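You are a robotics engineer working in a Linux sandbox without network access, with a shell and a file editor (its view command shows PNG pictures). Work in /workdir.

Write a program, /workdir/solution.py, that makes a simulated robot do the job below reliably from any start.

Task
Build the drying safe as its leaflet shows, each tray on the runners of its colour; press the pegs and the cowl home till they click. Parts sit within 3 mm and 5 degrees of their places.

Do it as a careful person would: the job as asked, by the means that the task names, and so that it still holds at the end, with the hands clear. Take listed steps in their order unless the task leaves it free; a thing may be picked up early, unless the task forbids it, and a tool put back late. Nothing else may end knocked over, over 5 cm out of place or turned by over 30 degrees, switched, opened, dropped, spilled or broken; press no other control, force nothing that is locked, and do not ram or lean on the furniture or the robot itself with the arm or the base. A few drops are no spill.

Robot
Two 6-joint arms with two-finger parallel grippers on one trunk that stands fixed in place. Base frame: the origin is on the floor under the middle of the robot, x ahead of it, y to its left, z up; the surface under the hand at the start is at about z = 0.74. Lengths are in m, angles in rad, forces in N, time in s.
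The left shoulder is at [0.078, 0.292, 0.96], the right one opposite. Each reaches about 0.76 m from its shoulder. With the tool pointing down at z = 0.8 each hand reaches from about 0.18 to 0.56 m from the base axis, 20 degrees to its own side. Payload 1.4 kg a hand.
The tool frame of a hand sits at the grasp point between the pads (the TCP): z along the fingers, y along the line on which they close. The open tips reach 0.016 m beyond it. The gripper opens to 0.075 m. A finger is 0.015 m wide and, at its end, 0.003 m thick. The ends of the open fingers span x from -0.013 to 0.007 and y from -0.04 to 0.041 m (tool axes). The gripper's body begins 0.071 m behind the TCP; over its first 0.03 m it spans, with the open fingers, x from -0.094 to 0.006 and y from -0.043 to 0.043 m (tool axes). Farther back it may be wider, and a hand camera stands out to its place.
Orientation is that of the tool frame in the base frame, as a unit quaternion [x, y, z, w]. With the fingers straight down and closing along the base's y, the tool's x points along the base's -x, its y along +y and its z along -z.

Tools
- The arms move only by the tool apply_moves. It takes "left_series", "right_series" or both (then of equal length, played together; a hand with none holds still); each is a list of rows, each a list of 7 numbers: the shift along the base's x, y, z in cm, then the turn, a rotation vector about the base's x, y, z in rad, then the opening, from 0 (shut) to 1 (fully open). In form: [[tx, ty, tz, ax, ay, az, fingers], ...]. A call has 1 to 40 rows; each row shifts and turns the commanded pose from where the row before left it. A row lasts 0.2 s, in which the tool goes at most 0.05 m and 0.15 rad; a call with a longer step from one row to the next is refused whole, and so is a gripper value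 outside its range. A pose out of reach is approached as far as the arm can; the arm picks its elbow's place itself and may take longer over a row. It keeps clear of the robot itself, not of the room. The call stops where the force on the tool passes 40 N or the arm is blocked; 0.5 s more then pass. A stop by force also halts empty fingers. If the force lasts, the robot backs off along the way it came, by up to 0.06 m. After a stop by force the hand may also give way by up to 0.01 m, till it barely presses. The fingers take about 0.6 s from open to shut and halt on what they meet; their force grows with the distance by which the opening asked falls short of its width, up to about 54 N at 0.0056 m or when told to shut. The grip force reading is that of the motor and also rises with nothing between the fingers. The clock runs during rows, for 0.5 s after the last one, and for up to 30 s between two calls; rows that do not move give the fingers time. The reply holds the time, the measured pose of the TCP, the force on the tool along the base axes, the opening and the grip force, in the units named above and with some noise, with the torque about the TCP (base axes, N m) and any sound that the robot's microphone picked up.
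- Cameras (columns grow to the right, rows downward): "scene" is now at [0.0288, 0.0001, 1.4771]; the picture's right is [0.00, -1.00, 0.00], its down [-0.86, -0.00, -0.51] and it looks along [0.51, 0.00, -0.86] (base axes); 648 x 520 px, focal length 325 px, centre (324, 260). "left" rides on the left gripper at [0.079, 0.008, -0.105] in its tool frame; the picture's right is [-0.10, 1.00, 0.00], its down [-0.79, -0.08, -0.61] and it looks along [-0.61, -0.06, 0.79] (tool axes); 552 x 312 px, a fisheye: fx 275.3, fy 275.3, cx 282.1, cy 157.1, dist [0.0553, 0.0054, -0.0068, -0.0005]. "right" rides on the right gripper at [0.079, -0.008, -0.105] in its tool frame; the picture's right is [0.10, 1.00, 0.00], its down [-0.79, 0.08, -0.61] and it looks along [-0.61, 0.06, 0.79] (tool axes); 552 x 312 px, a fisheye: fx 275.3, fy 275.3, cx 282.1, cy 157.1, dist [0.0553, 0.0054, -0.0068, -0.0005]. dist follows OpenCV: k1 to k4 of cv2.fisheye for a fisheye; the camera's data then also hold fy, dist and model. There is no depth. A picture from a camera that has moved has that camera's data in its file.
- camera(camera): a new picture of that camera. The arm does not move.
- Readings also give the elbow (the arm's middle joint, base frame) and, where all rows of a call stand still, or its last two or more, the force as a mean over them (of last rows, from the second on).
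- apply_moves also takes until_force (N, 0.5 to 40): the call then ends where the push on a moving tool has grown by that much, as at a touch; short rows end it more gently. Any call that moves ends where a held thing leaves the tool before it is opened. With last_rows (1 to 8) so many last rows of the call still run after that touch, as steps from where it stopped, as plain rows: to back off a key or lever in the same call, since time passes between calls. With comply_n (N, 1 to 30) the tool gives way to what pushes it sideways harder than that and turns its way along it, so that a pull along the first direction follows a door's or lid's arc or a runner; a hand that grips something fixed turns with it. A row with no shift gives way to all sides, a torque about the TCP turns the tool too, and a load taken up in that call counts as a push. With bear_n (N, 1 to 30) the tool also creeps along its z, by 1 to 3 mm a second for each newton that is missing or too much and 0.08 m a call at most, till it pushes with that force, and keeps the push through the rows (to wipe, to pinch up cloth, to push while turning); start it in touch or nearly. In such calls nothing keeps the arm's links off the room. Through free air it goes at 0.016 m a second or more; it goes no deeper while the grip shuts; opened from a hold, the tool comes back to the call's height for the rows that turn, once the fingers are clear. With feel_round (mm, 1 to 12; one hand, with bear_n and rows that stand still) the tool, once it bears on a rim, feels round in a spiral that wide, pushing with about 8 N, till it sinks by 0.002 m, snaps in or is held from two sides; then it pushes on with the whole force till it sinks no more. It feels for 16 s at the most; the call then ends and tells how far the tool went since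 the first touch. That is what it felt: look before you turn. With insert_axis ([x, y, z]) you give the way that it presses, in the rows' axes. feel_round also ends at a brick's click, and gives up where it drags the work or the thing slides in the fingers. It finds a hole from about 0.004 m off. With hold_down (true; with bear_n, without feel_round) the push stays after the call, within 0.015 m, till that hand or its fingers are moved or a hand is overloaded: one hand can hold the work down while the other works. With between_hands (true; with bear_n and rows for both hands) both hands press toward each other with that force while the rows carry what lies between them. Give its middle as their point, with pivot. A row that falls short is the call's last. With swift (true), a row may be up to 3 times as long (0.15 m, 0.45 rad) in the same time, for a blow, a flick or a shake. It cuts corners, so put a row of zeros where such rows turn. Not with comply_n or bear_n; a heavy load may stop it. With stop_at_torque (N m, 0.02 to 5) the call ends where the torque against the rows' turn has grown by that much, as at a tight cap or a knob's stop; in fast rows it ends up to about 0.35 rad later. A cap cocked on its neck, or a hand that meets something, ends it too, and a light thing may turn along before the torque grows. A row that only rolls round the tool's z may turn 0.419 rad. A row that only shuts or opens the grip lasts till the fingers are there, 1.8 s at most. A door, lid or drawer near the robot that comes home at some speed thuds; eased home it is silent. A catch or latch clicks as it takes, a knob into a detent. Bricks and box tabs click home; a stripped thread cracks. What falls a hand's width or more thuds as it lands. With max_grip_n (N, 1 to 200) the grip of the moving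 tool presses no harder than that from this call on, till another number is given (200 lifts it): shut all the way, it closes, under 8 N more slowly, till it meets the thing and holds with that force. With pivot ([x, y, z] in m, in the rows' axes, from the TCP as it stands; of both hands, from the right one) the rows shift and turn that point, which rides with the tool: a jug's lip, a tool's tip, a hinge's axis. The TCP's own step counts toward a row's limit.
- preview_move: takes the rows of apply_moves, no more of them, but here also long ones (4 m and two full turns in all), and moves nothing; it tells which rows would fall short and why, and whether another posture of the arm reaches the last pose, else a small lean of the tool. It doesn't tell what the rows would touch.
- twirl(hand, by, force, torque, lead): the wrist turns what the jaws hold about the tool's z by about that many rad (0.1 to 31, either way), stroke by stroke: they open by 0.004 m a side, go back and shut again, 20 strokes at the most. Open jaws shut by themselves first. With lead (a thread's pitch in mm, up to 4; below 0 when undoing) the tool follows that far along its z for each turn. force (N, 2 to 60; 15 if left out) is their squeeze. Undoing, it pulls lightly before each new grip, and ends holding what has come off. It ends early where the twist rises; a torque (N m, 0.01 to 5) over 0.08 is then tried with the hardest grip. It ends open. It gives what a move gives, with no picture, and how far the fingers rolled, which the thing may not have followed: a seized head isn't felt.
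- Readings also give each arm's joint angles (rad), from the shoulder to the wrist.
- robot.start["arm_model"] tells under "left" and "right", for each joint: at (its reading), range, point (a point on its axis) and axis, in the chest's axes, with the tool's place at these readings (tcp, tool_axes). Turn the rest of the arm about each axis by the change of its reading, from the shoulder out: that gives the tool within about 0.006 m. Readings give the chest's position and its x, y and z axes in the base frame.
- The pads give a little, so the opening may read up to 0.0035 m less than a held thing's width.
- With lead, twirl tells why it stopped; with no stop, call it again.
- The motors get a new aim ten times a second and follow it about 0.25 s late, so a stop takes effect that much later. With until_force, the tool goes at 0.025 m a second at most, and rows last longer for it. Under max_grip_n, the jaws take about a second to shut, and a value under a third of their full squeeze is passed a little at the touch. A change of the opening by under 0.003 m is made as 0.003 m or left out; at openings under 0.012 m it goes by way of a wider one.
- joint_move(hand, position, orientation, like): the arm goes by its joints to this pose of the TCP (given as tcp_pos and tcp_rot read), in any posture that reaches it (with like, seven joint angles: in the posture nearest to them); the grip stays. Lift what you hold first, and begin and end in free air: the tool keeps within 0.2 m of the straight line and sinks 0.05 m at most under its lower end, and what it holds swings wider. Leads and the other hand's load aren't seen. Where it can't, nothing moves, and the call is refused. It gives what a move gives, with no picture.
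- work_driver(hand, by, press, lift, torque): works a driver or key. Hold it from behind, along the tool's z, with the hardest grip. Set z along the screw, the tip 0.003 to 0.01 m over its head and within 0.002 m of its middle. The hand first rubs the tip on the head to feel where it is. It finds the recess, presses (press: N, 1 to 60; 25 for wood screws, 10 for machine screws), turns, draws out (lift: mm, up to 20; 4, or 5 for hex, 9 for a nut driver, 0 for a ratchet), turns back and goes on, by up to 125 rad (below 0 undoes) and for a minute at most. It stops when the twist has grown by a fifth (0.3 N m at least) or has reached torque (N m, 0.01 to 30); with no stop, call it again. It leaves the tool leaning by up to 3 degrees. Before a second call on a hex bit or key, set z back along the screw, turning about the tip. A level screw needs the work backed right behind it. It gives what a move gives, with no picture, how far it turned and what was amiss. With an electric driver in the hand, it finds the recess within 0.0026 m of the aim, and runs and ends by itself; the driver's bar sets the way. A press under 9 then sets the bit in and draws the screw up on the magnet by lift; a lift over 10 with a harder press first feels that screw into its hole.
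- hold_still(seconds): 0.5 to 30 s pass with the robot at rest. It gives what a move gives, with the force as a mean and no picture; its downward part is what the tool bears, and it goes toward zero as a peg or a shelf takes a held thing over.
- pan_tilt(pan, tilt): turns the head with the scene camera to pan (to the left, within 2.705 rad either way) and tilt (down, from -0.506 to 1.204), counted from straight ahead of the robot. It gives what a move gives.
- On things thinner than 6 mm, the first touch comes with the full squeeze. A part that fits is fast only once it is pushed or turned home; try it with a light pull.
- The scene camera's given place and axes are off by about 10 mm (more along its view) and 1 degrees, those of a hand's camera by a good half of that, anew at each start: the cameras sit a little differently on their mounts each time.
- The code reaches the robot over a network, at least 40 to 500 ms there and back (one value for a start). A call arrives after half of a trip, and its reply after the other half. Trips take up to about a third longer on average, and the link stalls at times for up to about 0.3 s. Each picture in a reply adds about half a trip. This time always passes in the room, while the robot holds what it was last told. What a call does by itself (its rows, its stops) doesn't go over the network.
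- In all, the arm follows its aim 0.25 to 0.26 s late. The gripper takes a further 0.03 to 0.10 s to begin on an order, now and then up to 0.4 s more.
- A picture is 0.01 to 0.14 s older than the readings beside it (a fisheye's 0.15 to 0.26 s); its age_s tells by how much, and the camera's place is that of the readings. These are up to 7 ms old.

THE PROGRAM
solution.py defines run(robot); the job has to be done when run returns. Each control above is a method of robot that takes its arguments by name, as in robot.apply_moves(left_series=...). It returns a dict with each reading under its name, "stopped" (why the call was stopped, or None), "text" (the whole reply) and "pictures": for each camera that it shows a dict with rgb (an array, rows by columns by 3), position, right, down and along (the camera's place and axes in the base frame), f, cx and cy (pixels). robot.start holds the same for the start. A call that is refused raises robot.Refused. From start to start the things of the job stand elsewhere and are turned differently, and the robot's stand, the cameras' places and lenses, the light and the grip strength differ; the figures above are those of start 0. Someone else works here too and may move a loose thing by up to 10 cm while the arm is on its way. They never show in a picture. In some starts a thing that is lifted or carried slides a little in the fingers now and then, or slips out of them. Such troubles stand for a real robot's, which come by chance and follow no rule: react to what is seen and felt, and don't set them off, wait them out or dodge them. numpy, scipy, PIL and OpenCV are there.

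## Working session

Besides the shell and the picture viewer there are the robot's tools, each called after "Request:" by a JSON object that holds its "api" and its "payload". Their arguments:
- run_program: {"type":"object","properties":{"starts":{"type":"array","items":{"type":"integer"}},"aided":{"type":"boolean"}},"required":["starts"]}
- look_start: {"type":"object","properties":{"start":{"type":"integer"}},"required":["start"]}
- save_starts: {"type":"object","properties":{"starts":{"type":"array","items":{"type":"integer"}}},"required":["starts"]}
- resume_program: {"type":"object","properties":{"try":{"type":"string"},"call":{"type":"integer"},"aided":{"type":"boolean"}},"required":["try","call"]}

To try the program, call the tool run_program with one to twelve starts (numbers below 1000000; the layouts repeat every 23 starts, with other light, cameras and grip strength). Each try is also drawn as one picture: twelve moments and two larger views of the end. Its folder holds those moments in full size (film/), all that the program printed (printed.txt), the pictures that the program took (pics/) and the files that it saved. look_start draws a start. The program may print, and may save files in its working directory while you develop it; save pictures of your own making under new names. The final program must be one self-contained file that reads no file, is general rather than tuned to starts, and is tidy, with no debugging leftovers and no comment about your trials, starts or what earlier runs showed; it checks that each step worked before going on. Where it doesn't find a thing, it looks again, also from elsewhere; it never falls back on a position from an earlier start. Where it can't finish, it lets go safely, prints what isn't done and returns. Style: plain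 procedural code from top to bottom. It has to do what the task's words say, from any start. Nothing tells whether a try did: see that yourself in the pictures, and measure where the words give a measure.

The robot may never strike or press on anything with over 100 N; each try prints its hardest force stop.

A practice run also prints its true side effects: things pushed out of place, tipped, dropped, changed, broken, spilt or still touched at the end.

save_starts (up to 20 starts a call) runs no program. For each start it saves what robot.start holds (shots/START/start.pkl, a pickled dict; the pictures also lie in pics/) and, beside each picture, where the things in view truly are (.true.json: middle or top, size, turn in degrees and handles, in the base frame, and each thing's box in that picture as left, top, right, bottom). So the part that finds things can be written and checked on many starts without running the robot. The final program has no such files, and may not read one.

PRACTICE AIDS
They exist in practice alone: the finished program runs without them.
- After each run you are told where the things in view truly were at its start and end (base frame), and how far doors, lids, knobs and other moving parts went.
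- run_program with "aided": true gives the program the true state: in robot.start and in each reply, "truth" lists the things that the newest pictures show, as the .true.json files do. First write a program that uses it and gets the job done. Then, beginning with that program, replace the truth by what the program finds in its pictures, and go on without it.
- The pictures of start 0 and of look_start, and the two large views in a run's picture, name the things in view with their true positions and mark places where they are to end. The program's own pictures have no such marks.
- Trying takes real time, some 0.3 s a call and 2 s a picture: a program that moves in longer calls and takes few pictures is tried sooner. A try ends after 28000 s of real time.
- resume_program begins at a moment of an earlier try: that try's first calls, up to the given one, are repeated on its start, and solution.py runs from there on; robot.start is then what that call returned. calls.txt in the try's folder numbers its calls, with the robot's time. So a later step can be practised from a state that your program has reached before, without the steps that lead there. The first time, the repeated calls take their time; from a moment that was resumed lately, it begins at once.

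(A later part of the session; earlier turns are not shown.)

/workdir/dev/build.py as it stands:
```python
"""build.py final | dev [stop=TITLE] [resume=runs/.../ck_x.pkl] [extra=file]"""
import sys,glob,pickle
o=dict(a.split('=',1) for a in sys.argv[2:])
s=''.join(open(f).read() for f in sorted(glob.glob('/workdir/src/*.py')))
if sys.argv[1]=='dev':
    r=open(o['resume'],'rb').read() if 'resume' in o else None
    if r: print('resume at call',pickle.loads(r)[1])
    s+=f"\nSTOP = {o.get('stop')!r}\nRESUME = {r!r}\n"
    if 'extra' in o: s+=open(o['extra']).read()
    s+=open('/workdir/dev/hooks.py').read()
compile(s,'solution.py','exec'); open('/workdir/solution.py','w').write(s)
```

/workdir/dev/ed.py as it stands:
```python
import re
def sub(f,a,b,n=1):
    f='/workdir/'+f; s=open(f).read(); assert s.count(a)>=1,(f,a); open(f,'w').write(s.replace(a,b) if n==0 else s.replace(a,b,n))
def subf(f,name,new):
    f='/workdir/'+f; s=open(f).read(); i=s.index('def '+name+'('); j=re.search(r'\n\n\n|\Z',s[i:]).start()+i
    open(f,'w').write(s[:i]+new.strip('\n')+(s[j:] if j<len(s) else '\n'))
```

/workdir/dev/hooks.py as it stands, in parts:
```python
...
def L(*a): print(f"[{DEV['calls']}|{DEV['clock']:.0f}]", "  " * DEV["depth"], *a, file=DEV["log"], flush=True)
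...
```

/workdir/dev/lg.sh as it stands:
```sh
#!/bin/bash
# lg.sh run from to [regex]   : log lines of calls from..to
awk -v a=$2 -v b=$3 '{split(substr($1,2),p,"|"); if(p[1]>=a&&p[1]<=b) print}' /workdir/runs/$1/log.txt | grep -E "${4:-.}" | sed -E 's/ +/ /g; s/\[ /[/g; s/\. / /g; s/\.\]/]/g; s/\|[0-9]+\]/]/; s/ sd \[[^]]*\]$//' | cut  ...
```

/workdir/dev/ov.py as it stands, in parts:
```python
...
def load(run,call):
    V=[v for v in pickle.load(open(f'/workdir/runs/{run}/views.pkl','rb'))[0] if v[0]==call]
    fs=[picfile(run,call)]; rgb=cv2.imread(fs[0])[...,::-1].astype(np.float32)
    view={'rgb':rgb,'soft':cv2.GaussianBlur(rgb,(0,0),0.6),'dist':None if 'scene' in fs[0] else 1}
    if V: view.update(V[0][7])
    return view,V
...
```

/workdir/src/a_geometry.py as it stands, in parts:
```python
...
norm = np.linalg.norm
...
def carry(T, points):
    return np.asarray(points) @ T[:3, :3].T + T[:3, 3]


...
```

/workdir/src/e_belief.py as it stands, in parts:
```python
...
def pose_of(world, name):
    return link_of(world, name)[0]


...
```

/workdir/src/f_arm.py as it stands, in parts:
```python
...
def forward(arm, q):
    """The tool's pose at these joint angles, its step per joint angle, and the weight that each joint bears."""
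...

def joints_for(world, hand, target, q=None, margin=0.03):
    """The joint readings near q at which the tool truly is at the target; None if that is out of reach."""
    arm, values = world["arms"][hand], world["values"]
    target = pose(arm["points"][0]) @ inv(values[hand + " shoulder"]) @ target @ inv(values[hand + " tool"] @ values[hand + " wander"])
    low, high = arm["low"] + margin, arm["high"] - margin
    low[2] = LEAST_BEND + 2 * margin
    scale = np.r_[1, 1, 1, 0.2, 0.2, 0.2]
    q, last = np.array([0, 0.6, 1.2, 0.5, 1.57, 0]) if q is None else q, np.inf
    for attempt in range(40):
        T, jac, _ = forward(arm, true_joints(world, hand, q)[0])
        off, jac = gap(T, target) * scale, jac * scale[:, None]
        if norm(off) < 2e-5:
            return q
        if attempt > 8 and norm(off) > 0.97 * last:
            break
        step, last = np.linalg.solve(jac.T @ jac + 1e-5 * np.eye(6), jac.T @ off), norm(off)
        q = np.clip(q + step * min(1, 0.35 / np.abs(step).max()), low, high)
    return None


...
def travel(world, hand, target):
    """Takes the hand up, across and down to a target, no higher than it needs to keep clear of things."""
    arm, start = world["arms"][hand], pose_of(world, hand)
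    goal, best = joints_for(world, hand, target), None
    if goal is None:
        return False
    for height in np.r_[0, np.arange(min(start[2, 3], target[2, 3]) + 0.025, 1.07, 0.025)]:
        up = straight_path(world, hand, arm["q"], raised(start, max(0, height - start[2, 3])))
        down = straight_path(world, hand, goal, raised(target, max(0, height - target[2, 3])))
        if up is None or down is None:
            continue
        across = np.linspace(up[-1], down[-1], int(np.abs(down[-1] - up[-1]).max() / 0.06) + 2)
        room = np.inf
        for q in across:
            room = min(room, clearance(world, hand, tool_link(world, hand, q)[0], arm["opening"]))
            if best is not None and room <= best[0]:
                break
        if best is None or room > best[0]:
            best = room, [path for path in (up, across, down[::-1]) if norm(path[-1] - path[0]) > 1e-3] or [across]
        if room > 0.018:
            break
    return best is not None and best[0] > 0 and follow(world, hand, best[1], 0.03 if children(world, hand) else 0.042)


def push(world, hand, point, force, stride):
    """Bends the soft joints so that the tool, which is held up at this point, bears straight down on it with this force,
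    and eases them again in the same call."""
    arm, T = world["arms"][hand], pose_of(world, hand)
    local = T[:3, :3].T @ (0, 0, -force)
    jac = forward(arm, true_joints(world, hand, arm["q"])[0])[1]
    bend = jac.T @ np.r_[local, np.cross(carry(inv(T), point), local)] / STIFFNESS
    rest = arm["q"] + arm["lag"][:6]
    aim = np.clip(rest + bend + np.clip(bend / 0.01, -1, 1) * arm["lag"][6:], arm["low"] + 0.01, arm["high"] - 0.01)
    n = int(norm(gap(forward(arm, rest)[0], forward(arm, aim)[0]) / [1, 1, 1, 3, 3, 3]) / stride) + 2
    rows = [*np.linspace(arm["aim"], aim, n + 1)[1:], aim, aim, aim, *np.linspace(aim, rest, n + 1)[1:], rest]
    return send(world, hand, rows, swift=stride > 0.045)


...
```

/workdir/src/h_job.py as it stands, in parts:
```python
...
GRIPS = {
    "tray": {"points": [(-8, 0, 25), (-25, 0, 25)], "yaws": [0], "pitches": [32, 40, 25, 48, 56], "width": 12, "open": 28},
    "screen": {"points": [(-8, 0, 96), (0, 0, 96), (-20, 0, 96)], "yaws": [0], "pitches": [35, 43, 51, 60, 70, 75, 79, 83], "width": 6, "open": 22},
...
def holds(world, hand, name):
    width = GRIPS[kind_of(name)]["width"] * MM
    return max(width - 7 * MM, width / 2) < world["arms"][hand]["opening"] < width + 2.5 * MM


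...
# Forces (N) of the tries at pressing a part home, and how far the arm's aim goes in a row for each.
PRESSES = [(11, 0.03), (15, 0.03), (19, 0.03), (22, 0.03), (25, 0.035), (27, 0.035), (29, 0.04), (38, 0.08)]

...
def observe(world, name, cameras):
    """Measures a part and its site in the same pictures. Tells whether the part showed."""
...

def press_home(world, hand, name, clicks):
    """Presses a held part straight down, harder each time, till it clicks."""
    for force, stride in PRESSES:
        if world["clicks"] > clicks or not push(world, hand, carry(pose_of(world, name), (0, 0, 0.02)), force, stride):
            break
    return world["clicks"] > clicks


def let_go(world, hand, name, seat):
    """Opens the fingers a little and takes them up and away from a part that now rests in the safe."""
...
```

```bash
cd /workdir; python - <<'EOF'
import pickle,re,collections
o=pickle.load(open('runs/020_start18/prev.pkl','rb'))
print(o[2][5][:700])
T=collections.defaultdict(list)
for h,y,z,p,yaw,t in o:
    m=re.findall(r"rows? (\d+)[^;()]*?(?:\(row \d+)?: ([^;)]*)",t)
    b=[(int(a),w) for a,w in m if 'body' in w or 'meet' in w]
    T[(h,y,z)].append(f"{440-6*(b[0][0]-1)}" if b else ('-' if not m else 'r'+m[0][0]))
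for k,v in T.items(): print(k,v)
EOF
```

```text
left hand would fall short: row 22, 23, 24, 25, 26, 27, 28, 29, 30, 31, 32, 33, 34, 35, 36, 37, 38, 39, 40 (row 22: the arm would meet the robot's body; short by 0.008 m and 0.0 rad; no clear posture reaches the last pose from here)
('left', 0.05, 0.77) ['266', '302', '314', '290', '404', '284', '302']
('left', 0.05, 0.82) ['-', '-', '314', '320', '290', '278', '284']
('left', 0.05, 0.88) ['-', '-', '-', '314', '308', '-', '-']
('left', 0.05, 0.95) ['-', '-', '-', '-', '-', '-', '-']
('left', 0.15, 0.77) ['260', '302', '314', '290', 'r1', '284', '302']
('left', 0.15, 0.82) ['-', '-', '314', '320', 'r1', '278', '284']
('left', 0.15, 0.88) ['-', '-', '-', '314', '308', '206', '-']
('left', 0.15, 0.95) ['-', '-', '-', '-', '-', '-', '-']
('left', 0.3, 0.77) ['266', '302', '314', 'r16', 'r1', '284', '302']
('left', 0.3, 0.82) ['230', '242', '314', 'r17', 'r1', '278', '284']
('left', 0.3, 0.88) ['236', '266', '272', '314', 'r10', '-', '212']
('left', 0.3, 0.95) ['-', '236', '278', '284', 'r19', '-', '-']
('left', 0.42, 0.77) ['266', '302', '314', '290', 'r1', '230', '302']
('left', 0.42, 0.82) ['-', '-', '314', '320', 'r1', '224', '284']
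('left', 0.42, 0.88) ['-', '-', '-', '314', 'r18', '-', '236']
('left', 0.42, 0.95) ['-', '-', '-', '-', '-', '-', '218']
('right', -0.25, 0.77) ['266', '302', '314', 'r19', 'r1', '284', '302']
('right', -0.25, 0.82) ['224', '236', '314', 'r19', 'r1', '278', '284']
('right', -0.25, 0.88) ['224', '260', '260', '314', 'r11', '224', '-']
('right', -0.25, 0.95) ['-', '-', '266', '278', 'r22', '206', '-']
```

```bash
cd /workdir
cd dev; python - <<'EOF'
from ed import *
sub('src/f_arm.py','''def joints_for(world''','''def meets_trunk(arm, q, margin):
    """Whether the hand's camera, which stands out toward the robot, comes too near the plate that carries the arms."""
    x, _, z = carry(forward(arm, q)[0], (0.086, 0, -0.114))
    return x < 0.181 + margin and 0.77 < z < 0.885


def joints_for(world''')
sub('src/f_arm.py','''        if norm(off) < 2e-5:
            return q
''','''        if norm(off) < 2e-5:
            return None if meets_trunk(arm, q, 0.15 * margin) else q
''')
sub('src/f_arm.py','''        room = np.inf
        for q in across:''','''        if any(meets_trunk(arm, q, 0) for q in across[1:]):
            continue
        room = np.inf
        for q in across:''')
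sub('src/h_job.py','''"points": [(-8, 0, 25), (-25, 0, 25)], "yaws": [0], "pitches": [32, 40, 25, 48, 56]''','''"points": [(-8, 0, 25), (8, 0, 25), (-25, 0, 25), (22, 0, 25)], "yaws": [0], "pitches": [32, 40, 25, 48, 56]''')
sub('src/f_arm.py','''aim, aim, aim, *np.linspace''','''*[aim] * (3 if stride < 0.045 else 1), *np.linspace''')
EOF
cat > x3.py <<'EOF'

def build(world):
    hand,name='left','cowl'
    for force,stride in ((30,0.07),(33,0.09),(36,0.1),(39,0.12),(44,0.14)):
        push(world, hand, carry(pose_of(world, name), (0, 0, 0.02)), force, stride)
        L('q',np.round(world['arms'][hand]['q']*1000),'aim',np.round(world['arms'][hand]['aim']*1000))
    observe(world,name,['right'])
EOF
cd ..; python dev/build.py dev extra=dev/x3.py resume=runs/019_start7/ck_press_cowl.pkl
```

```text
resume at call 442
```

Request:
{"api": "resume_program", "payload": {"try": "019_start7", "call": 442}}

```text
start 7: the program ran to its end; ended at 779 s after 6 calls; force stops 0; side effects: safe cowl is still touched; picture: runs/021_start7/film.png
truly, at the start (base frame, m): mesh screen middle [0.573, -0.27, 0.799], turned -25.0 degrees; mesh screen middle [0.558, -0.303, 0.799], turned -25.0 degrees; mesh screen middle [0.543, -0.335, 0.799], turned -25.0 degrees; mesh screen middle [0.528, -0.368, 0.799], turned -25.0 degrees; root drying tray middle [0.544, 0.128, 0.751], turned -103.0 degrees; leaf drying tray middle [0.363, 0.335, 0.751], turned -91.0 degrees; flower drying tray middle [0.388, 0.191, 0.751], turned -86.0 degrees; safe roof middle [0.369, -0.264, 0.757], turned -94.0 degrees; roof peg middle [0.513, 0.295, 0.76], turned -100.0 degrees; roof peg middle [0.504, 0.248, 0.76], turned -100.0 degrees; vent cowl middle [0.639, 0.266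, 0.755], turned -66.0 degrees; hopper lid middle [0.412, 0.515, 0.749], turned -90.0 degrees; mill crank middle [0.347, 0.613, 0.753], turned -82.0 degrees; ring burr middle [0.462, 0.595, 0.748], turned -90.0 degrees; spacer ring middle [0.512, 0.505, 0.744], turned -90.0 degrees; screen stand middle [0.55, -0.319, 0.758], turned -115.0 degrees
truly, at the end (base frame, m): mesh screen middle [0.528, 0.016, 0.803], turned 0.0 degrees; mesh screen middle [0.593, -0.05, 0.803], turned 90.0 degrees; mesh screen middle [0.527, -0.116, 0.804], turned 0.0 degrees; mesh screen middle [0.461, -0.051, 0.804], turned 90.0 degrees; root drying tray middle [0.527, -0.049, 0.775], turned -90.0 degrees; leaf drying tray middle [0.528, -0.05, 0.805], turned -90.0 degrees; flower drying tray middle [0.527, -0.05, 0.835], turned -90.0 degrees; safe roof middle [0.528, -0.051, 0.871], turned -90.0 degrees; roof peg middle [0.46, -0.118, 0.86], turned -131.0 degrees; roof peg middle [0.595, 0.017, 0.86], turned -112.0 degrees; vent cowl middle [0.528, -0.051, 0.893], turned -86.0 degrees; drying safe leaflet middle [0.742, -0.001, 0.873], turned -90.0 degrees; screen stand middle [0.55, -0.32, 0.758], turned -115.0 degrees; peg block middle [0.508, 0.27, 0.751], turned -100.0 degrees
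```

```bash
cd /workdir; cut -c1-190 runs/021_start7/log.txt | sed -E 's/ +/ /g'
```

```text
[443|771] TEXT ['stopped in row 9 (left hand): the arm was blocked; the commanded pose is now the measured one']
[443|771] push False 30 F [-1.2 0.9 0.5] tcp [515.2 -44.3 902.1] pitch 46.9 op40.5
[443|771] q [ 695. 724. 1318. 304. 1785. 152.] aim [ 695. 724. 1318. 304. 1785. 152.]
[444|773] TEXT ['heard: snap', 'stopped in row 7 (left hand): the arm was blocked; the commanded pose is now the measured one']
[444|773] push False 33 F [-2.6 2. 2.9] tcp [515.4 -43.3 899.3] pitch 45.6 op40.8
[444|773] q [ 694. 742. 1286. 342. 1785. 150.] aim [ 694. 742. 1286. 342. 1785. 150.]
[445|775] TEXT ['stopped in row 7 (left hand): the arm was blocked; the commanded pose is now the measured one']
[445|775] push False 36 F [-3.1 2. 3. ] tcp [514.8 -44.9 900. ] pitch 44.9 op40.8
[445|775] q [ 696. 752. 1258. 372. 1785. 154.] aim [ 696. 752. 1258. 372. 1785. 154.]
[446|777] TEXT ['stopped in row 6 (left hand): the arm was blocked; the commanded pose is now the measured one']
[446|777] push False 39 F [-2.3 2.5 3.7] tcp [514. -44.5 898.8] pitch 43.8 op40.8
[446|777] q [ 696. 765. 1231. 407. 1784. 159.] aim [ 696. 765. 1231. 407. 1784. 159.]
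[447|779] TEXT ['stopped in row 6 (left hand): the arm was blocked; the commanded pose is now the measured one']
[447|779] push False 44 F [-2.1 2.6 3.6] tcp [512.7 -44. 896.9] pitch 42.5 op40.7
[447|779] q [ 695. 780. 1200. 446. 1782. 164.] aim [ 695. 780. 1200. 446. 1782. 164.]
[448|779] see r roof OK q0.51 chi284 [ 1.1 -2.9 -0. 0. -0.2 -0.4] sd [0.3 0.6 0.4 0.2 0.2 0.2]
[448|779] see r cowl OK q0.50 chi136 [ 5.3 -2.4 6.6 -0.7 -3.2 0. ] sd [ 0.3 2.5 1.1 0.7 0.8 24.9]
[448|779] =observe True cowl [ 0.6 0.1 24.4 0.2 0.6 -21.5] sd [0.3, 0.99, 0.57, 0.55, 0.83, 1.0]
[448|779] END ['survey', 'root tray', 'leaf tray', 'flower tray', 'left screen', 'right screen', 'back screen', 'front screen', 'roof', 'back peg', 'front peg'] real 653s cpu 2s
```

```bash
cd /workdir
cd dev; python - <<'EOF'
from ed import *
H='src/h_job.py'
sub(H,'''PRESSES = [(11, 0.03), (15, 0.03), (19, 0.03), (22, 0.03), (25, 0.035), (27, 0.035), (29, 0.04), (38, 0.08)]''',
'''PRESSES = [(12, 0.03), (16, 0.03), (20, 0.03), (24, 0.035), (27, 0.035), (33, 0.09), (38, 0.12), (44, 0.14), (50, 0.14)]''')
subf(H,'press_home','''
def press_home(world, hand, name, clicks):
    """Presses a held part straight down, harder each time, till it clicks."""
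    for force, stride in PRESSES:
        if world["clicks"] > clicks or not holds(world, hand, name):
            break
        push(world, hand, carry(pose_of(world, name), (0, 0, 0.02)), force, stride)
    return world["clicks"] > clicks
''')
EOF
cd ..; python dev/build.py dev
```

```text
(no output)
```

Request:
{"api": "run_program", "payload": {"starts": [18,8,9,10,11,12,14,15]}}

```text
start 18: the program ran to its end; ended at 773 s after 441 calls; force stops 0; side effects: none; picture: runs/022_start18/film.png
truly, at the start (base frame, m): mesh screen middle [0.53, -0.265, 0.799], turned 36.0 degrees; mesh screen middle [0.551, -0.294, 0.799], turned 36.0 degrees; mesh screen middle [0.572, -0.323, 0.799], turned 36.0 degrees; mesh screen middle [0.593, -0.352, 0.799], turned 36.0 degrees; root drying tray middle [0.517, 0.142, 0.751], turned -92.0 degrees; leaf drying tray middle [0.351, 0.31, 0.751], turned -114.0 degrees; flower drying tray middle [0.327, 0.107, 0.751], turned -93.0 degrees; safe roof middle [0.362, -0.286, 0.757], turned -103.0 degrees; roof peg middle [0.488, 0.288, 0.76], turned -111.0 degrees; roof peg middle [0.471, 0.243, 0.76], turned -111.0 degrees; vent cowl middle [0.572, 0.287, 0.755], turned -69.0 degrees; hopper lid middle [0.412, 0.515, 0.749], turned -90.0 degrees; mill crank middle [0.347, 0.613, 0.753], turned -82.0 degrees; ring burr middle [0.462, 0.595, 0.748], turned -90.0 degrees; spacer ring middle [0.512, 0.505, 0.744], turned -90.0 degrees; peg block middle [0.479, 0.266, 0.751], turned -111.0 degrees
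truly, at the end (base frame, m): mesh screen middle [0.528, -0.116, 0.803], turned 0.0 degrees; mesh screen middle [0.461, -0.051, 0.804], turned 90.0 degrees; root drying tray middle [0.528, -0.05, 0.775], turned -90.0 degrees; leaf drying tray middle [0.528, -0.051, 0.805], turned -90.0 degrees; flower drying tray middle [0.528, -0.05, 0.835], turned -90.0 degrees; safe roof middle [0.528, -0.05, 0.871], turned -90.0 degrees; roof peg middle [0.46, -0.118, 0.86], turned -132.0 degrees; roof peg middle [0.595, 0.017, 0.86], turned -121.0 degrees; vent cowl middle [0.528, -0.05, 0.893], turned -90.0 degrees; hopper lid middle [0.412, 0.515, 0.749], turned -90.0 degrees; peg block middle [0.479, 0.266, 0.751], turned -110.0 degrees; screen stand middle [0.562, -0.308, 0.758], turned -54.0 degrees; spacer ring middle [0.512, 0.505, 0.744], turned -90.0 degrees; mill crank middle [0.347, 0.613, 0.753], turned -82.0 degrees; ring burr middle [0.462, 0.595, 0.748], turned -90.0 degrees; burr spindle middle [0.572, 0.585, 0.794], turned -90.0 degrees

start 8: the program ran to its end; ended at 761 s after 410 calls; force stops 0; side effects: safe roof is still touched; picture: runs/022_start8/film.png
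truly, at the start (base frame, m): mesh screen middle [0.554, -0.276, 0.799], turned 1.0 degrees; mesh screen middle [0.554, -0.312, 0.799], turned 1.0 degrees; mesh screen middle [0.555, -0.348, 0.799], turned 1.0 degrees; mesh screen middle [0.555, -0.384, 0.799], turned 1.0 degrees; root drying tray middle [0.501, 0.122, 0.751], turned -82.0 degrees; leaf drying tray middle [0.338, 0.27, 0.751], turned -82.0 degrees; flower drying tray middle [0.325, 0.053, 0.751], turned -92.0 degrees; safe roof middle [0.372, -0.272, 0.757], turned -97.0 degrees; roof peg middle [0.492, 0.342, 0.76], turned -121.0 degrees; roof peg middle [0.467, 0.301, 0.76], turned -121.0 degrees; vent cowl middle [0.665, 0.183, 0.755], turned -80.0 degrees; peg block middle [0.479, 0.321, 0.751], turned -121.0 degrees; top board middle [0.537, -0.62, 0.76], turned 0.0 degrees; screen stand middle [0.555, -0.33, 0.758], turned -89.0 degrees; corrugated card middle [0.537, -0.706, 0.756], turned 0.0 degrees
truly, at the end (base frame, m): mesh screen middle [0.527, 0.015, 0.803], turned 0.0 degrees; mesh screen middle [0.461, -0.051, 0.803], turned 90.0 degrees; root drying tray middle [0.528, -0.05, 0.775], turned -90.0 degrees; leaf drying tray middle [0.527, -0.05, 0.805], turned -90.0 degrees; flower drying tray middle [0.53, -0.054, 0.841], turned -90.0 degrees; safe roof middle [0.527, -0.05, 0.883], turned -90.0 degrees; roof peg middle [0.492, 0.342, 0.76], turned -121.0 degrees; roof peg middle [0.467, 0.301, 0.76], turned -121.0 degrees; vent cowl middle [0.665, 0.183, 0.755], turned -80.0 degrees; drying safe leaflet middle [0.748, -0.131, 0.873], turned -95.0 degrees; screen stand middle [0.555, -0.33, 0.758], turned -89.0 degrees; peg block middle [0.479, 0.321, 0.751], turned -121.0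 degrees
Not done: roof

start 9: the program ran to its end; ended at 681 s after 428 calls; force stops 0; side effects: none; picture: runs/022_start9/film.png
truly, at the start (base frame, m): mesh screen middle [0.542, -0.268, 0.799], turned 2.0 degrees; mesh screen middle [0.544, -0.304, 0.799], turned 2.0 degrees; mesh screen middle [0.546, -0.34, 0.799], turned 2.0 degrees; mesh screen middle [0.547, -0.376, 0.799], turned 2.0 degrees; root drying tray middle [0.574, 0.107, 0.751], turned -102.0 degrees; leaf drying tray middle [0.379, 0.327, 0.751], turned -73.0 degrees; flower drying tray middle [0.398, 0.093, 0.751], turned -72.0 degrees; safe roof middle [0.358, -0.252, 0.757], turned -88.0 degrees; roof peg middle [0.514, 0.296, 0.76], turned -81.0 degrees; roof peg middle [0.521, 0.248, 0.76], turned -81.0 degrees; vent cowl middle [0.657, 0.273, 0.755], turned -99.0 degrees; hopper lid middle [0.412, 0.515, 0.749], turned -90.0 degrees; mill crank middle [0.347, 0.613, 0.753], turned -82.0 degrees; ring burr middle [0.462, 0.595, 0.748], turned -90.0 degrees; spacer ring middle [0.512, 0.505, 0.744], turned -90.0 degrees; top board middle [0.537, -0.62, 0.76], turned 0.0 degrees
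truly, at the end (base frame, m): mesh screen middle [0.527, -0.116, 0.803], turned 0.0 degrees; mesh screen middle [0.461, -0.049, 0.804], turned 90.0 degrees; root drying tray middle [0.528, -0.05, 0.775], turned -90.0 degrees; leaf drying tray middle [0.528, -0.05, 0.805], turned -90.0 degrees; flower drying tray middle [0.528, -0.05, 0.835], turned -90.0 degrees; safe roof middle [0.527, -0.05, 0.871], turned -90.0 degrees; roof peg middle [0.595, 0.017, 0.86], turned -92.0 degrees; roof peg middle [0.46, -0.118, 0.86], turned -101.0 degrees; vent cowl middle [0.527, -0.05, 0.893], turned -123.0 degrees; hopper lid middle [0.412, 0.515, 0.749], turned -90.0 degrees; peg block middle [0.518, 0.272, 0.751], turned -81.0 degrees; spacer ring middle [0.512, 0.505, 0.744], turned -90.0 degrees; screen stand middle [0.545, -0.321, 0.758], turned -87.0 degrees; mill crank middle [0.347, 0.613, 0.753], turned -82.0 degrees; ring burr middle [0.462, 0.595, 0.748], turned -90.0 degrees; burr spindle middle [0.572, 0.585, 0.794], turned -90.0 degrees

start 10: the program ran to its end; ended at 735 s after 432 calls; force stops 0; side effects: none; picture: runs/022_start10/film.png
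truly, at the start (base frame, m): mesh screen middle [0.542, -0.244, 0.799], turned 3.0 degrees; mesh screen middle [0.543, -0.28, 0.799], turned 3.0 degrees; mesh screen middle [0.545, -0.316, 0.799], turned 3.0 degrees; mesh screen middle [0.547, -0.352, 0.799], turned 3.0 degrees; root drying tray middle [0.519, 0.132, 0.751], turned -113.0 degrees; leaf drying tray middle [0.356, 0.305, 0.751], turned -77.0 degrees; flower drying tray middle [0.344, 0.022, 0.751], turned -97.0 degrees; safe roof middle [0.358, -0.239, 0.757], turned -89.0 degrees; roof peg middle [0.502, 0.307, 0.76], turned -116.0 degrees; roof peg middle [0.481, 0.264, 0.76], turned -116.0 degrees; vent cowl middle [0.644, 0.213, 0.755], turned -114.0 degrees; hopper lid middle [0.412, 0.515, 0.749], turned -90.0 degrees; mill crank middle [0.347, 0.613, 0.753], turned -82.0 degrees; ring burr middle [0.462, 0.595, 0.748], turned -90.0 degrees; spacer ring middle [0.512, 0.505, 0.744], turned -90.0 degrees; peg block middle [0.491, 0.285, 0.751], turned -116.0 degrees
truly, at the end (base frame, m): mesh screen middle [0.528, -0.116, 0.803], turned 0.0 degrees; mesh screen middle [0.461, -0.051, 0.803], turned 90.0 degrees; root drying tray middle [0.527, -0.05, 0.775], turned -90.0 degrees; leaf drying tray middle [0.527, -0.051, 0.805], turned -90.0 degrees; flower drying tray middle [0.528, -0.051, 0.835], turned -90.0 degrees; safe roof middle [0.528, -0.051, 0.871], turned -90.0 degrees; roof peg middle [0.46, -0.118, 0.86], turned -142.0 degrees; roof peg middle [0.595, 0.017, 0.86], turned -127.0 degrees; vent cowl middle [0.528, -0.051, 0.893], turned -129.0 degrees; hopper lid middle [0.412, 0.515, 0.749], turned -90.0 degrees; peg block middle [0.491, 0.285, 0.751], turned -116.0 degrees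; screen stand middle [0.544, -0.298, 0.758], turned -87.0 degrees; spacer ring middle [0.512, 0.505, 0.744], turned -90.0 degrees; mill crank middle [0.347, 0.613, 0.753], turned -82.0 degrees; ring burr middle [0.462, 0.595, 0.748], turned -90.0 degrees; burr spindle middle [0.572, 0.585, 0.794], turned -90.0 degrees

start 11: the program ran to its end; ended at 890 s after 479 calls; force stops 0; side effects: none; picture: runs/022_start11/film.png
truly, at the start (base frame, m): mesh screen middle [0.539, -0.251, 0.799], turned 13.0 degrees; mesh screen middle [0.547, -0.286, 0.799], turned 13.0 degrees; mesh screen middle [0.555, -0.321, 0.799], turned 13.0 degrees; mesh screen middle [0.563, -0.356, 0.799], turned 13.0 degrees; root drying tray middle [0.524, 0.152, 0.751], turned -74.0 degrees; leaf drying tray middle [0.355, 0.321, 0.751], turned -91.0 degrees; flower drying tray middle [0.349, 0.079, 0.751], turned -91.0 degrees; safe roof middle [0.347, -0.232, 0.757], turned -91.0 degrees; roof peg middle [0.501, 0.312, 0.76], turned -88.0 degrees; roof peg middle [0.503, 0.264, 0.76], turned -88.0 degrees; vent cowl middle [0.582, 0.303, 0.755], turned -112.0 degrees; hopper lid middle [0.412, 0.515, 0.749], turned -90.0 degrees; mill crank middle [0.347, 0.613, 0.753], turned -82.0 degrees; ring burr middle [0.462, 0.595, 0.748], turned -90.0 degrees; spacer ring middle [0.512, 0.505, 0.744], turned -90.0 degrees; top board middle [0.537, -0.62, 0.76], turned 0.0 degrees
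truly, at the end (base frame, m): mesh screen middle [0.527, -0.116, 0.803], turned 0.0 degrees; mesh screen middle [0.461, -0.051, 0.803], turned 90.0 degrees; root drying tray middle [0.527, -0.05, 0.775], turned -90.0 degrees; leaf drying tray middle [0.528, -0.051, 0.805], turned -90.0 degrees; flower drying tray middle [0.528, -0.05, 0.835], turned -90.0 degrees; safe roof middle [0.528, -0.051, 0.871], turned -90.0 degrees; roof peg middle [0.459, -0.118, 0.86], turned -117.0 degrees; roof peg middle [0.595, 0.017, 0.86], turned -96.0 degrees; vent cowl middle [0.528, -0.051, 0.893], turned -133.0 degrees; hopper lid middle [0.412, 0.515, 0.749], turned -90.0 degrees; peg block middle [0.502, 0.287, 0.751], turned -88.0 degrees; screen stand middle [0.551, -0.304, 0.758], turned -77.0 degrees; spacer ring middle [0.512, 0.505, 0.744], turned -90.0 degrees; mill crank middle [0.347, 0.613, 0.753], turned -82.0 degrees; ring burr middle [0.462, 0.595, 0.748], turned -90.0 degrees; burr spindle middle [0.572, 0.585, 0.794], turned -90.0 degrees

start 12: the program ran to its end; ended at 817 s after 442 calls; force stops 0; side effects: none; picture: runs/022_start12/film.png
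truly, at the start (base frame, m): mesh screen middle [0.572, -0.266, 0.799], turned -1.0 degrees; mesh screen middle [0.572, -0.302, 0.799], turned -1.0 degrees; mesh screen middle [0.571, -0.338, 0.799], turned -1.0 degrees; mesh screen middle [0.57, -0.374, 0.799], turned -1.0 degrees; root drying tray middle [0.496, 0.155, 0.751], turned -93.0 degrees; leaf drying tray middle [0.384, 0.327, 0.751], turned -69.0 degrees; flower drying tray middle [0.356, 0.069, 0.751], turned -94.0 degrees; safe roof middle [0.395, -0.305, 0.757], turned -89.0 degrees; roof peg middle [0.508, 0.309, 0.76], turned -78.0 degrees; roof peg middle [0.518, 0.262, 0.76], turned -78.0 degrees; vent cowl middle [0.707, 0.158, 0.755], turned -112.0 degrees; hopper lid middle [0.412, 0.515, 0.749], turned -90.0 degrees; mill crank middle [0.347, 0.613, 0.753], turned -82.0 degrees; ring burr middle [0.462, 0.595, 0.748], turned -90.0 degrees; spacer ring middle [0.512, 0.505, 0.744], turned -90.0 degrees; peg block middle [0.513, 0.285, 0.751], turned -78.0 degrees
truly, at the end (base frame, m): mesh screen middle [0.527, -0.116, 0.803], turned 0.0 degrees; mesh screen middle [0.461, -0.051, 0.803], turned 90.0 degrees; root drying tray middle [0.528, -0.05, 0.775], turned -90.0 degrees; leaf drying tray middle [0.528, -0.05, 0.805], turned -90.0 degrees; flower drying tray middle [0.528, -0.05, 0.835], turned -90.0 degrees; safe roof middle [0.527, -0.051, 0.871], turned -90.0 degrees; roof peg middle [0.595, 0.017, 0.86], turned -92.0 degrees; roof peg middle [0.46, -0.118, 0.86], turned -102.0 degrees; vent cowl middle [0.527, -0.051, 0.893], turned -124.0 degrees; hopper lid middle [0.412, 0.515, 0.749], turned -90.0 degrees; peg block middle [0.513, 0.286, 0.751], turned -78.0 degrees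; mill crank middle [0.347, 0.613, 0.753], turned -82.0 degrees; spacer ring middle [0.512, 0.505, 0.744], turned -90.0 degrees; screen stand middle [0.571, -0.32, 0.758], turned -91.0 degrees; ring burr middle [0.462, 0.595, 0.748], turned -90.0 degrees; burr spindle middle [0.572, 0.585, 0.794], turned -90.0 degrees

start 14: the program ran to its end; ended at 344 s after 229 calls; force stops 0; side effects: safe left is still touched; picture: runs/022_start14/film.png
truly, at the start (base frame, m): mesh screen middle [0.527, -0.188, 0.799], turned 0.0 degrees; mesh screen middle [0.527, -0.224, 0.799], turned 0.0 degrees; mesh screen middle [0.527, -0.26, 0.799], turned 0.0 degrees; mesh screen middle [0.527, -0.296, 0.799], turned 0.0 degrees; root drying tray middle [0.565, 0.129, 0.751], turned -89.0 degrees; leaf drying tray middle [0.364, 0.312, 0.751], turned -75.0 degrees; flower drying tray middle [0.35, 0.022, 0.751], turned -119.0 degrees; safe roof middle [0.358, -0.243, 0.757], turned -88.0 degrees; roof peg middle [0.504, 0.304, 0.76], turned -90.0 degrees; roof peg middle [0.504, 0.256, 0.76], turned -90.0 degrees; vent cowl middle [0.598, 0.268, 0.755], turned -92.0 degrees; hopper lid middle [0.412, 0.515, 0.749], turned -90.0 degrees; mill crank middle [0.347, 0.613, 0.753], turned -82.0 degrees; ring burr middle [0.462, 0.595, 0.748], turned -90.0 degrees; spacer ring middle [0.512, 0.505, 0.744], turned -90.0 degrees; top board middle [0.537, -0.62, 0.76], turned 0.0 degrees
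truly, at the end (base frame, m): mesh screen middle [0.528, 0.016, 0.804], turned 0.0 degrees; mesh screen middle [0.527, -0.224, 0.841], turned 0.0 degrees; mesh screen middle [0.526, -0.116, 0.804], turned 0.0 degrees; mesh screen middle [0.527, -0.297, 0.799], turned 0.0 degrees; root drying tray middle [0.528, -0.05, 0.775], turned -90.0 degrees; leaf drying tray middle [0.528, -0.05, 0.805], turned -90.0 degrees; flower drying tray middle [0.528, -0.051, 0.835], turned -90.0 degrees; safe roof middle [0.358, -0.243, 0.757], turned -88.0 degrees; roof peg middle [0.504, 0.304, 0.76], turned -90.0 degrees; roof peg middle [0.504, 0.256, 0.76], turned -90.0 degrees; vent cowl middle [0.598, 0.268, 0.755], turned -92.0 degrees; screen stand middle [0.527, -0.243, 0.758], turned -90.0 degrees; hopper lid middle [0.412, 0.515, 0.749], turned -90.0 degrees; peg block middle [0.504, 0.28, 0.751], turned -90.0 degrees; mill crank middle [0.347, 0.613, 0.753], turned -82.0 degrees; spacer ring middle [0.512, 0.505, 0.744], turned -90.0 degrees
Not done: back screen

start 15: the program ran to its end; ended at 772 s after 467 calls; force stops 0; side effects: none; picture: runs/022_start15/film.png
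truly, at the start (base frame, m): mesh screen middle [0.536, -0.253, 0.799], turned 9.0 degrees; mesh screen middle [0.542, -0.288, 0.799], turned 9.0 degrees; mesh screen middle [0.548, -0.324, 0.799], turned 9.0 degrees; mesh screen middle [0.553, -0.36, 0.799], turned 9.0 degrees; root drying tray middle [0.554, 0.14, 0.751], turned -102.0 degrees; leaf drying tray middle [0.374, 0.336, 0.751], turned -68.0 degrees; flower drying tray middle [0.38, 0.151, 0.751], turned -81.0 degrees; safe roof middle [0.365, -0.308, 0.757], turned -90.0 degrees; roof peg middle [0.497, 0.298, 0.76], turned -65.0 degrees; roof peg middle [0.517, 0.255, 0.76], turned -65.0 degrees; vent cowl middle [0.633, 0.26, 0.755], turned -110.0 degrees; hopper lid middle [0.412, 0.515, 0.749], turned -90.0 degrees; mill crank middle [0.347, 0.613, 0.753], turned -82.0 degrees; ring burr middle [0.462, 0.595, 0.748], turned -90.0 degrees; spacer ring middle [0.512, 0.505, 0.744], turned -90.0 degrees; screen stand middle [0.545, -0.306, 0.758], turned -81.0 degrees
truly, at the end (base frame, m): mesh screen middle [0.526, -0.116, 0.803], turned 0.0 degrees; mesh screen middle [0.461, -0.05, 0.803], turned 90.0 degrees; root drying tray middle [0.528, -0.05, 0.775], turned -90.0 degrees; leaf drying tray middle [0.527, -0.05, 0.805], turned -90.0 degrees; flower drying tray middle [0.527, -0.05, 0.835], turned -90.0 degrees; safe roof middle [0.526, -0.049, 0.871], turned -90.0 degrees; roof peg middle [0.594, 0.017, 0.86], turned -83.0 degrees; roof peg middle [0.459, -0.118, 0.86], turned -89.0 degrees; vent cowl middle [0.526, -0.049, 0.893], turned -150.0 degrees; hopper lid middle [0.412, 0.515, 0.749], turned -90.0 degrees; peg block middle [0.507, 0.276, 0.751], turned -65.0 degrees;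 screen stand middle [0.545, -0.307, 0.758], turned -80.0 degrees; spacer ring middle [0.512, 0.505, 0.744], turned -90.0 degrees; mill crank middle [0.347, 0.613, 0.753], turned -82.0 degrees; ring burr middle [0.462, 0.595, 0.748], turned -90.0 degrees; burr spindle middle [0.572, 0.585, 0.794], turned -90.0 degrees
```

```bash
cd /workdir; python dev/sm.py 022 | grep -E "==|take|al[2-9F]|no[0-9]|STOP|F[0-9]|chi|push(2[4-9]|[3-5])|spot[0-7]|\['" | cut -c1-150; dev/lg.sh 022_start14 222 230
```

```text
== 022_start10
left screen  126+38  p43 chi50 [ 0.7 65.6 13.9 -0.3 0.2 0.3]
roof         280+37  p30 al2 [ 0.7 0.5 113.9 -0. 0.1 -0. ]
front peg    351+33  p42 push24 [-67.7 -68.4 -12.3 -0.1 -0. -28.4]
cowl         384+48  p42 chi43 push38 ['stopped in row 9 (left hand): the arm was blocked; the comma', 'heard: snap, stopped in row 6 (left hand): the
== 022_start11
left screen  139+48  p43 STOP1 ['right hand out of reach, approached as far as the arm can: r'] [ 0.4 65.7 14.2 -0.9 0.1 0. ]
front peg    380+48  p42 push24 [-67.8 -67.4 -12.4 0.4 -0.2 -28.3]
cowl         428+51  p42 chi94 push33 ['heard: snap, stopped in row 8 (left hand): the arm was block'] [ -0. -0.1 24.5 -0.1 0.1 -22.6]
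== 022_start12
root tray     26+44  p40 no1 spot1 [ 1.4 -0.2 23.9 0.2 0. -0.2]
back screen  214+43  p79 no1 [66.3 0.3 13.8 0. 0. 90. ]
back peg     328+41  p42 push24 [ 68.7 68.1 -12.4 0.6 0.4 -17.5]
== 022_start14
leaf tray     62+33  p40 chi657 [ 0.8 0.2 53.9 -0.4 0.1 -0.4]
left screen  128+48  p43 STOP1 ['right hand out of reach, approached as far as the arm can: r'] [ 0.9 65.8 14. -1. 0.1 0. ]
back screen  215+14  p75 travF1
== 022_start15
flower tray  108+35  p40 chi643 [-0.2 0.6 83.9 0. 0.2 -0. ]
cowl         416+51  p42 chi46 push20 [ -0.1 -0.2 24.5 -0.2 -0.2 -42.5]
== 022_start18
right screen 176+31  p35 STOP1 ['right hand out of reach, approached as far as the arm can: r'] [ -0.9 -66.6 14.1 -0.8 -0.2 0.8]
cowl         390+51  p42 push24 [ 0. -0.2 24.5 -0.1 0.1 -22.5]
== 022_start8
root tray     26+37  p32 chi1030 [ 0.6 0.8 24.3 0.1 0.3 0.2]
leaf tray     63+39  p32 chi1472 [-0.6 0.1 54.7 0. 0.6 0.1]
roof         292+118 p30 al10 chi56 [ 0.4 -0.1 126.1 0.2 -0.6 0.1]
== 022_start9
root tray     26+38  p32 no1 travF1 spot1 chi77 [ 1.2 -0.3 23.8 -0.1 -0. -0.3]
back peg     314+38  p42 push24 [ 68. 67.4 -12.4 -0.1 -0.1 -16.1]
front peg    352+33  p42 push20 ['left hand out of reach, approached as far as the arm can: ro', 'heard: snap, stopped in row 8 (left hand): the arm w
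cowl         385+43  p42 chi61 push27 [ 0.4 -0.2 24.3 0.1 0. -21.6]
[222] see r stand OK q0.61 chi9 [0.1 1.4 0.1 0.1 -0.2 0.1]
[223] move r [531 -224 841] by [-0.1 1.1 -22.7] err [-0.3 0 -1.3 -0.3 0.3 0 ] F [-0.2 0 1.5] op22.0
[224] see r stand OK q0.67 chi1 [-0.1 0.2 -0.1 -0.1 -0 0 ]
[225] move r [531 -224 841] by [0.2 0.1 1.2] err [0.7 0.2 0.8 0.3 -0.2 -0.1] F [-0.2 -0.1 0.4] op22.0
[225] lift right 2 screen
[225] set_grip right 0
[227] move r [532 -224 882] by [0.3 -0.1 39.9] err [-0 0.2 1.5 0 -0 0 ] F [0.2 -0.3 -1.4] op5.0
[228] see r 2 screen OK q0.57 chi0 [0 -1.1 0 -0.6 0 0.2]
[228] =lift True
[228] =take True
[228] bring_over
[229] move l [298 369 997] by [-147.5 412 96.3] err [-0.1 0.4 2.1 0.1 -0.5 0.2] F [1.3 0.1 0.7] op75.0
[229] travel FAILED
[229] =bring_over False
[229] END ['survey', 'root tray', 'leaf tray', 'flower tray', 'left screen', 'right screen'] real 377s cpu 31s
```

```bash
cd /workdir; grep -h -A1 "out of reach" runs/022_start{11,14,18,9}/log.txt | sed -E 's/ +/ /g' | cut -c1-260; echo; dev/lg.sh 022_start8 116 140 "move|=obs|=adv|=align|let_go|TEXT|see l fl"; echo; dev/lg.sh 022_start9 26 40 "see|spot|FAIL|take"
```

```text
[184|325] TEXT ['right hand out of reach, approached as far as the arm can: row 5 (row 5: the arm would meet the other arm; short by 0.003 m and 0.0 rad)']
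[184|325] move r STOPPED [520. 22. 861.] by [ 0.9 0.3 -46.6] err [-0.3 -1. 23. -0.2 -0. -0.1] F [ 1.8 2.6 -0.2] op5.1
--
[173|258] TEXT ['right hand out of reach, approached as far as the arm can: row 8 (row 8: the arm would meet the other arm; short by 0.005 m and 0.0 rad)']
[173|258] move r STOPPED [523. 15. 852.] by [ 0.4 0.2 -47.2] err [-0.1 -0.9 12.1 -0.1 0.1 -0. ] F [-0.3 1.4 1.1] op5.0
--
[204|348] TEXT ['right hand out of reach, approached as far as the arm can: row 8 (row 8: the arm would meet the other arm; short by 0.005 m and 0.0 rad)']
[204|348] move r STOPPED [ 519. -104. 866.] by [ 0.1 1.1 -47.7] err [-0. -0.1 11.1 0. -0.3 0. ] F [-0.5 -0.7 0.8] op5.1
--
[380|587] TEXT ['left hand out of reach, approached as far as the arm can: row 14 (row 14: the arm would meet the other arm; short by 0.012 m and 0.035 rad)']
[380|587] push False 16 F [ 1.3 -2.3 12. ] tcp [ 453.7 -105. 880.5] pitch 41.0 op14.3

[116] move l [374 -65 887] by [48.2 -103.7 76.1] err [-0.8 1.6 -2.5 0.3 0.3 -0.1] F [-1.3 2 -0.8] op11.2
[117] see l flower tray OK q0.74 chi0 [0.1 0 -0 0 -0 0 ]
[117] =observe True flower tray [-156.4 2.7 111.6 0.2 2.8 0.2]
[118] move l [373 -66 866] by [-0.2 -2.8 -17.6] err [0.1 -0.4 0.3 -0.1 0.1 0.1] F [0.4 0.2 0.3] op11.2
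[119] see l flower tray OK q0.74 chi0 [0.1 0 -0 -0 -0 0 ]
[119] =observe True flower tray [-156.1 -0.6 94.1 -0.1 2.6 0.1]
[120] move l [393 -66 863] by [20.2 1 -4.1] err [-0.8 -1.4 0.1 -0.4 -0.2 0.2] F [-0.7 1.2 -0.6] op11.2
[121] move l [393 -66 863] by [0.9 1.5 -0.1] err [-0.6 -0.7 -0.5 -0.1 -0.1 -0.1] F [-1.1 1.4 0 ] op11.2
[122] move l [393 -66 863] by [0.7 0.7 0.5] err [-0.5 0.1 -1.3 0 0.1 0.2] F [-0.7 0.4 -1.2] op11.2
[123] see l flower tray OK q0.73 chi0 [0.1 -0 -0 -0 -0 0 ]
[123] =observe True flower tray [-137.8 -1.5 88.3 -0 2.6 -0.1]
[124] move l [394 -64 863] by [1.4 1.6 1.6] err [-0.6 0.4 -0.2 0.3 0.3 -0.1] F [0.1 0 -1.4] op11.2
[125] move l [394 -64 863] by [0.6 -0.5 0.2] err [-0 -0.4 -0.5 -0 0 -0.1] F [-0.1 -1.4 -0.9] op11.2
[126] see l flower tray OK q0.74 chi0 [0.1 0 -0 -0 -0 -0 ]
[126] =observe True flower tray [-136.7 -0.3 89.1 0 2.5 -0 ]
[126] =align True [-0.2 -0.3 -0.7 0 0 -0 ] 0.5
[127] move l [407 -64 863] by [12.6 0.6 0.8] err [0.2 0 -0.2 0.1 -0 0 ] F [-1.3 1.1 -1.3] op11.2
[127] =advance -0.2 [0.2 0.2 -0.1 0.1 -0 0 ]
[128] move l [430 -63 864] by [23.3 0.4 0.4] err [0.6 0.1 0 0.1 0.2 0.1] F [-0.9 1.6 -0.6] op11.2
[128] =advance -0.6 [0.6 0.3 0.2 0.1 0.2 0.1]
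[129] see l flower tray OK q0.72 chi1 [0 -0 0 0.1 -0 0 ]
[129] =observe True flower tray [-101.2 -0.1 90.1 0.1 2.6 0.1]
[130] move l [472 -62 860] by [41.1 1 -3.5] err [1.8 -0.6 1 -0.4 -0.4 0 ] F [-0.1 0.1 -0.5] op11.2
[130] =advance -1.9 [2.1 -0.6 0.9 -0.4 -0.4 0 ]
[131] see l flower tray OK q0.64 chi2 [-0 -0 0 0.1 0 0.1]
[131] =observe True flower tray [-57.9 -0.8 86.2 -0.3 -0.3 -0 ]
[132] move l [521 -61 861] by [47.1 2 -0.5] err [0.6 0 1 -0.5 -0.3 0.1] F [-1.1 1.3 -0.6] op11.2
[132] =advance -1.0 [1 0.2 0.9 -0.5 -0.4 0.2]
[133] see l flower tray OK q0.69 chi1 [-0.2 0 0 0 0.1 -0 ]
[133] =observe True flower tray [-11.4 0.6 86.3 -0.6 -0.4 0.1]
[134] move l [534 -61 861] by [12.2 -0.6 -1.1] err [-0.3 -1.7 5 -0.8 -0.3 -0.1] F [-4.6 3.9 -1.1] op11.2
[134] =advance 0.1 [0.2 -2 4.8 -0.8 -0.3 -0.1]
[135] see l flower tray OK q0.71 chi1 [-0.1 0 -0 0.1 0.1 0 ]
[135] =observe True flower tray [-2.1 -0.2 90 -0.7 -0.3 -0 ]
[136] move l [536 -63 859] by [2.8 -0 -6.4] err [0.8 -1.9 2.6 -0.6 -0.5 -0.1] F [2.8 -3 2.7] op11.2
[136] =advance 1.6 [1.5 -2.4 2.3 -0.6 -0.5 -0.1]
[136] let_go left flower tray
[138] see l flower tray OK q0.67 chi2 [-1.1 -0.9 0.1 0 0.1 -0.1]
[138] =observe True flower tray [-0.4 -0.9 83.8 0 0.1 -0.1]
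[139] move r [477 -324 884] by [165.8 43.9 -114.1] err [1.6 -0.1 0.4 0 0.2 0.2] F [-1.6 -0.3 1.2] op75.0

[28] see l root tray NO q0.28 chi6 [6.9 -19.6 0.3 0.5 0.1 6 ]
[28] spot left root tray [(0.59, 633.0, 136.0, -10), (0.52, 600.0, 130.0, 0), (0.47, 624.0, 88.0, -10)]
[28] see l root tray OK q0.65 chi3 [4.5 -4.7 -3.6 0.2 0.4 2.7]
[28] take left root tray
[31] see l root tray OK q0.69 chi77 [10.3 7.3 -1.4 0.2 0.1 0 ]
[33] see l root tray OK q0.64 chi0 [0.1 0.1 0 -0 0 -0.1]
[35] see l root tray OK q0.65 chi1 [0.1 -0.4 -0.3 0 -0.1 -0 ]
[40] see l root tray OK q0.63 chi1 [0.2 0.3 0.4 -0 -0 -0.2]
[40] =take True
[40] travel FAILED
```

```bash
cd /workdir/dev; python ov.py 3 400 022_start8:133:flower 022_start8:138:flower 022_start8:138:flower:raw; grep -n "STEP" ../runs/022_start8/log.txt | cut -c1-50 | tr '\n' ' '; cd ..; dev/lg.sh 022_start8 312 335 "move|=obs|=adv|=align|let_go|TEXT"
```

```text
1:[1|1]  #### STEP survey real 1s cpu 1s 35:[26|54]  #### STEP root tray real 49s cpu 5s 107:[63|122]  #### STEP leaf tray real 119s cpu 10 181:[102|197]  #### STEP flower tray real 183s cpu 252:[138|262]  #### STEP left screen real 253s cpu 337:[184|345]  #### STEP right screen real 339s cp 405:[218|412]  #### STEP back screen real 403s cpu 490:[262|497]  #### STEP front screen real 467s cp 551:[292|561]  #### STEP roof real 512s cpu 37s [313] =observe True roof [0.1 -0.2 128.3 -0 0.2 0 ]
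[313] =align True [0.1 -0.2 -0.1 -0 0.2 0 ] 0.3
[314] move r [521 -53 891] by [-0.2 0.2 -10 ] err [1.6 -0.1 6.8 -0.3 -0.7 -0.2] F [1.9 1.5 3.5] op34.2
[314] =advance 7.0 [1.9 -0.3 7 -0.3 -0.7 -0.1]
[315] move r [521 -53 888] by [-1.6 0.1 -9.8] err [2.5 -1.2 9.6 -0.1 -1.1 -0.3] F [0.3 1.1 3.8] op34.2
[315] =advance 10.2 [3 -1.2 9.8 -0 -1.1 -0.3]
[317] =observe True roof [2 -0.5 125.3 -0.6 -0.2 -0.1]
[318] move r [521 -54 900] by [-1.9 0.1 3.1] err [1.3 -0.5 -1.6 -0.1 0 0 ] F [1.5 0.7 -0.3] op34.2
[319] move r [521 -54 900] by [-1.3 0.5 1.6] err [-0.2 0.3 -1.2 -0.2 0.1 0.2] F [0.1 -0.3 -2 ] op34.2
[321] =observe True roof [0.2 -0.2 126.7 -0.2 0.1 0.1]
[321] =align True [0.2 -0.2 -1.7 -0.2 0.1 0.1] 0.9
[322] move r [521 -53 891] by [-0.3 0.1 -8.3] err [2 0.1 7 -0.1 -0.6 -0.1] F [0.9 1.1 2.6] op34.2
[322] =advance 7.1 [2.3 0.1 7.1 -0.1 -0.6 -0 ]
[323] move r [521 -53 888] by [-2 -0.1 -10 ] err [2.6 -0.4 9.5 0.1 -0.9 -0.1] F [-1.2 -0.1 1.5] op34.2
[323] =advance 10.1 [3.1 -0.4 9.6 0.1 -0.9 -0.1]
[325] =observe True roof [2.7 -0 125.8 -0.2 -0.2 -0.1]
[326] move r [521 -54 900] by [-2.6 -0.1 2.7] err [1.7 0.7 -1.4 -0.1 -0.2 -0.1] F [0.4 0.8 -1.5] op34.2
[327] move r [521 -54 900] by [-1.7 -0.7 1.4] err [0.7 -0.4 -0.3 -0 0.1 -0.1] F [1.2 1.1 -0.4] op34.2
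[328] move r [521 -54 900] by [-0.8 0.4 0.3] err [-1 0.1 0.1 -0.1 -0 0 ] F [1.7 0.6 -0.5] op34.2
[330] =observe True roof [-1.1 -0.2 127.8 -0.1 0.1 0 ]
[331] move r [521 -53 901] by [1 0.1 0.6] err [-0.9 -0.3 -0.7 0.2 0.3 0.1] F [-0.9 -2 -1.8] op34.2
[332] move r [521 -53 901] by [0.9 0.3 0.7] err [-1.1 0.2 -0.6 0.1 0.2 0.1] F [-0.2 -0.3 -1.2] op34.2
[333] move r [521 -53 901] by [1.1 -0.2 0.6] err [-0.9 -0.2 -0.6 0.1 0.2 0.2] F [0.8 0 -2.6] op34.2
[335] =observe True roof [-1.2 0.3 128 0.1 0.2 0.2]
```

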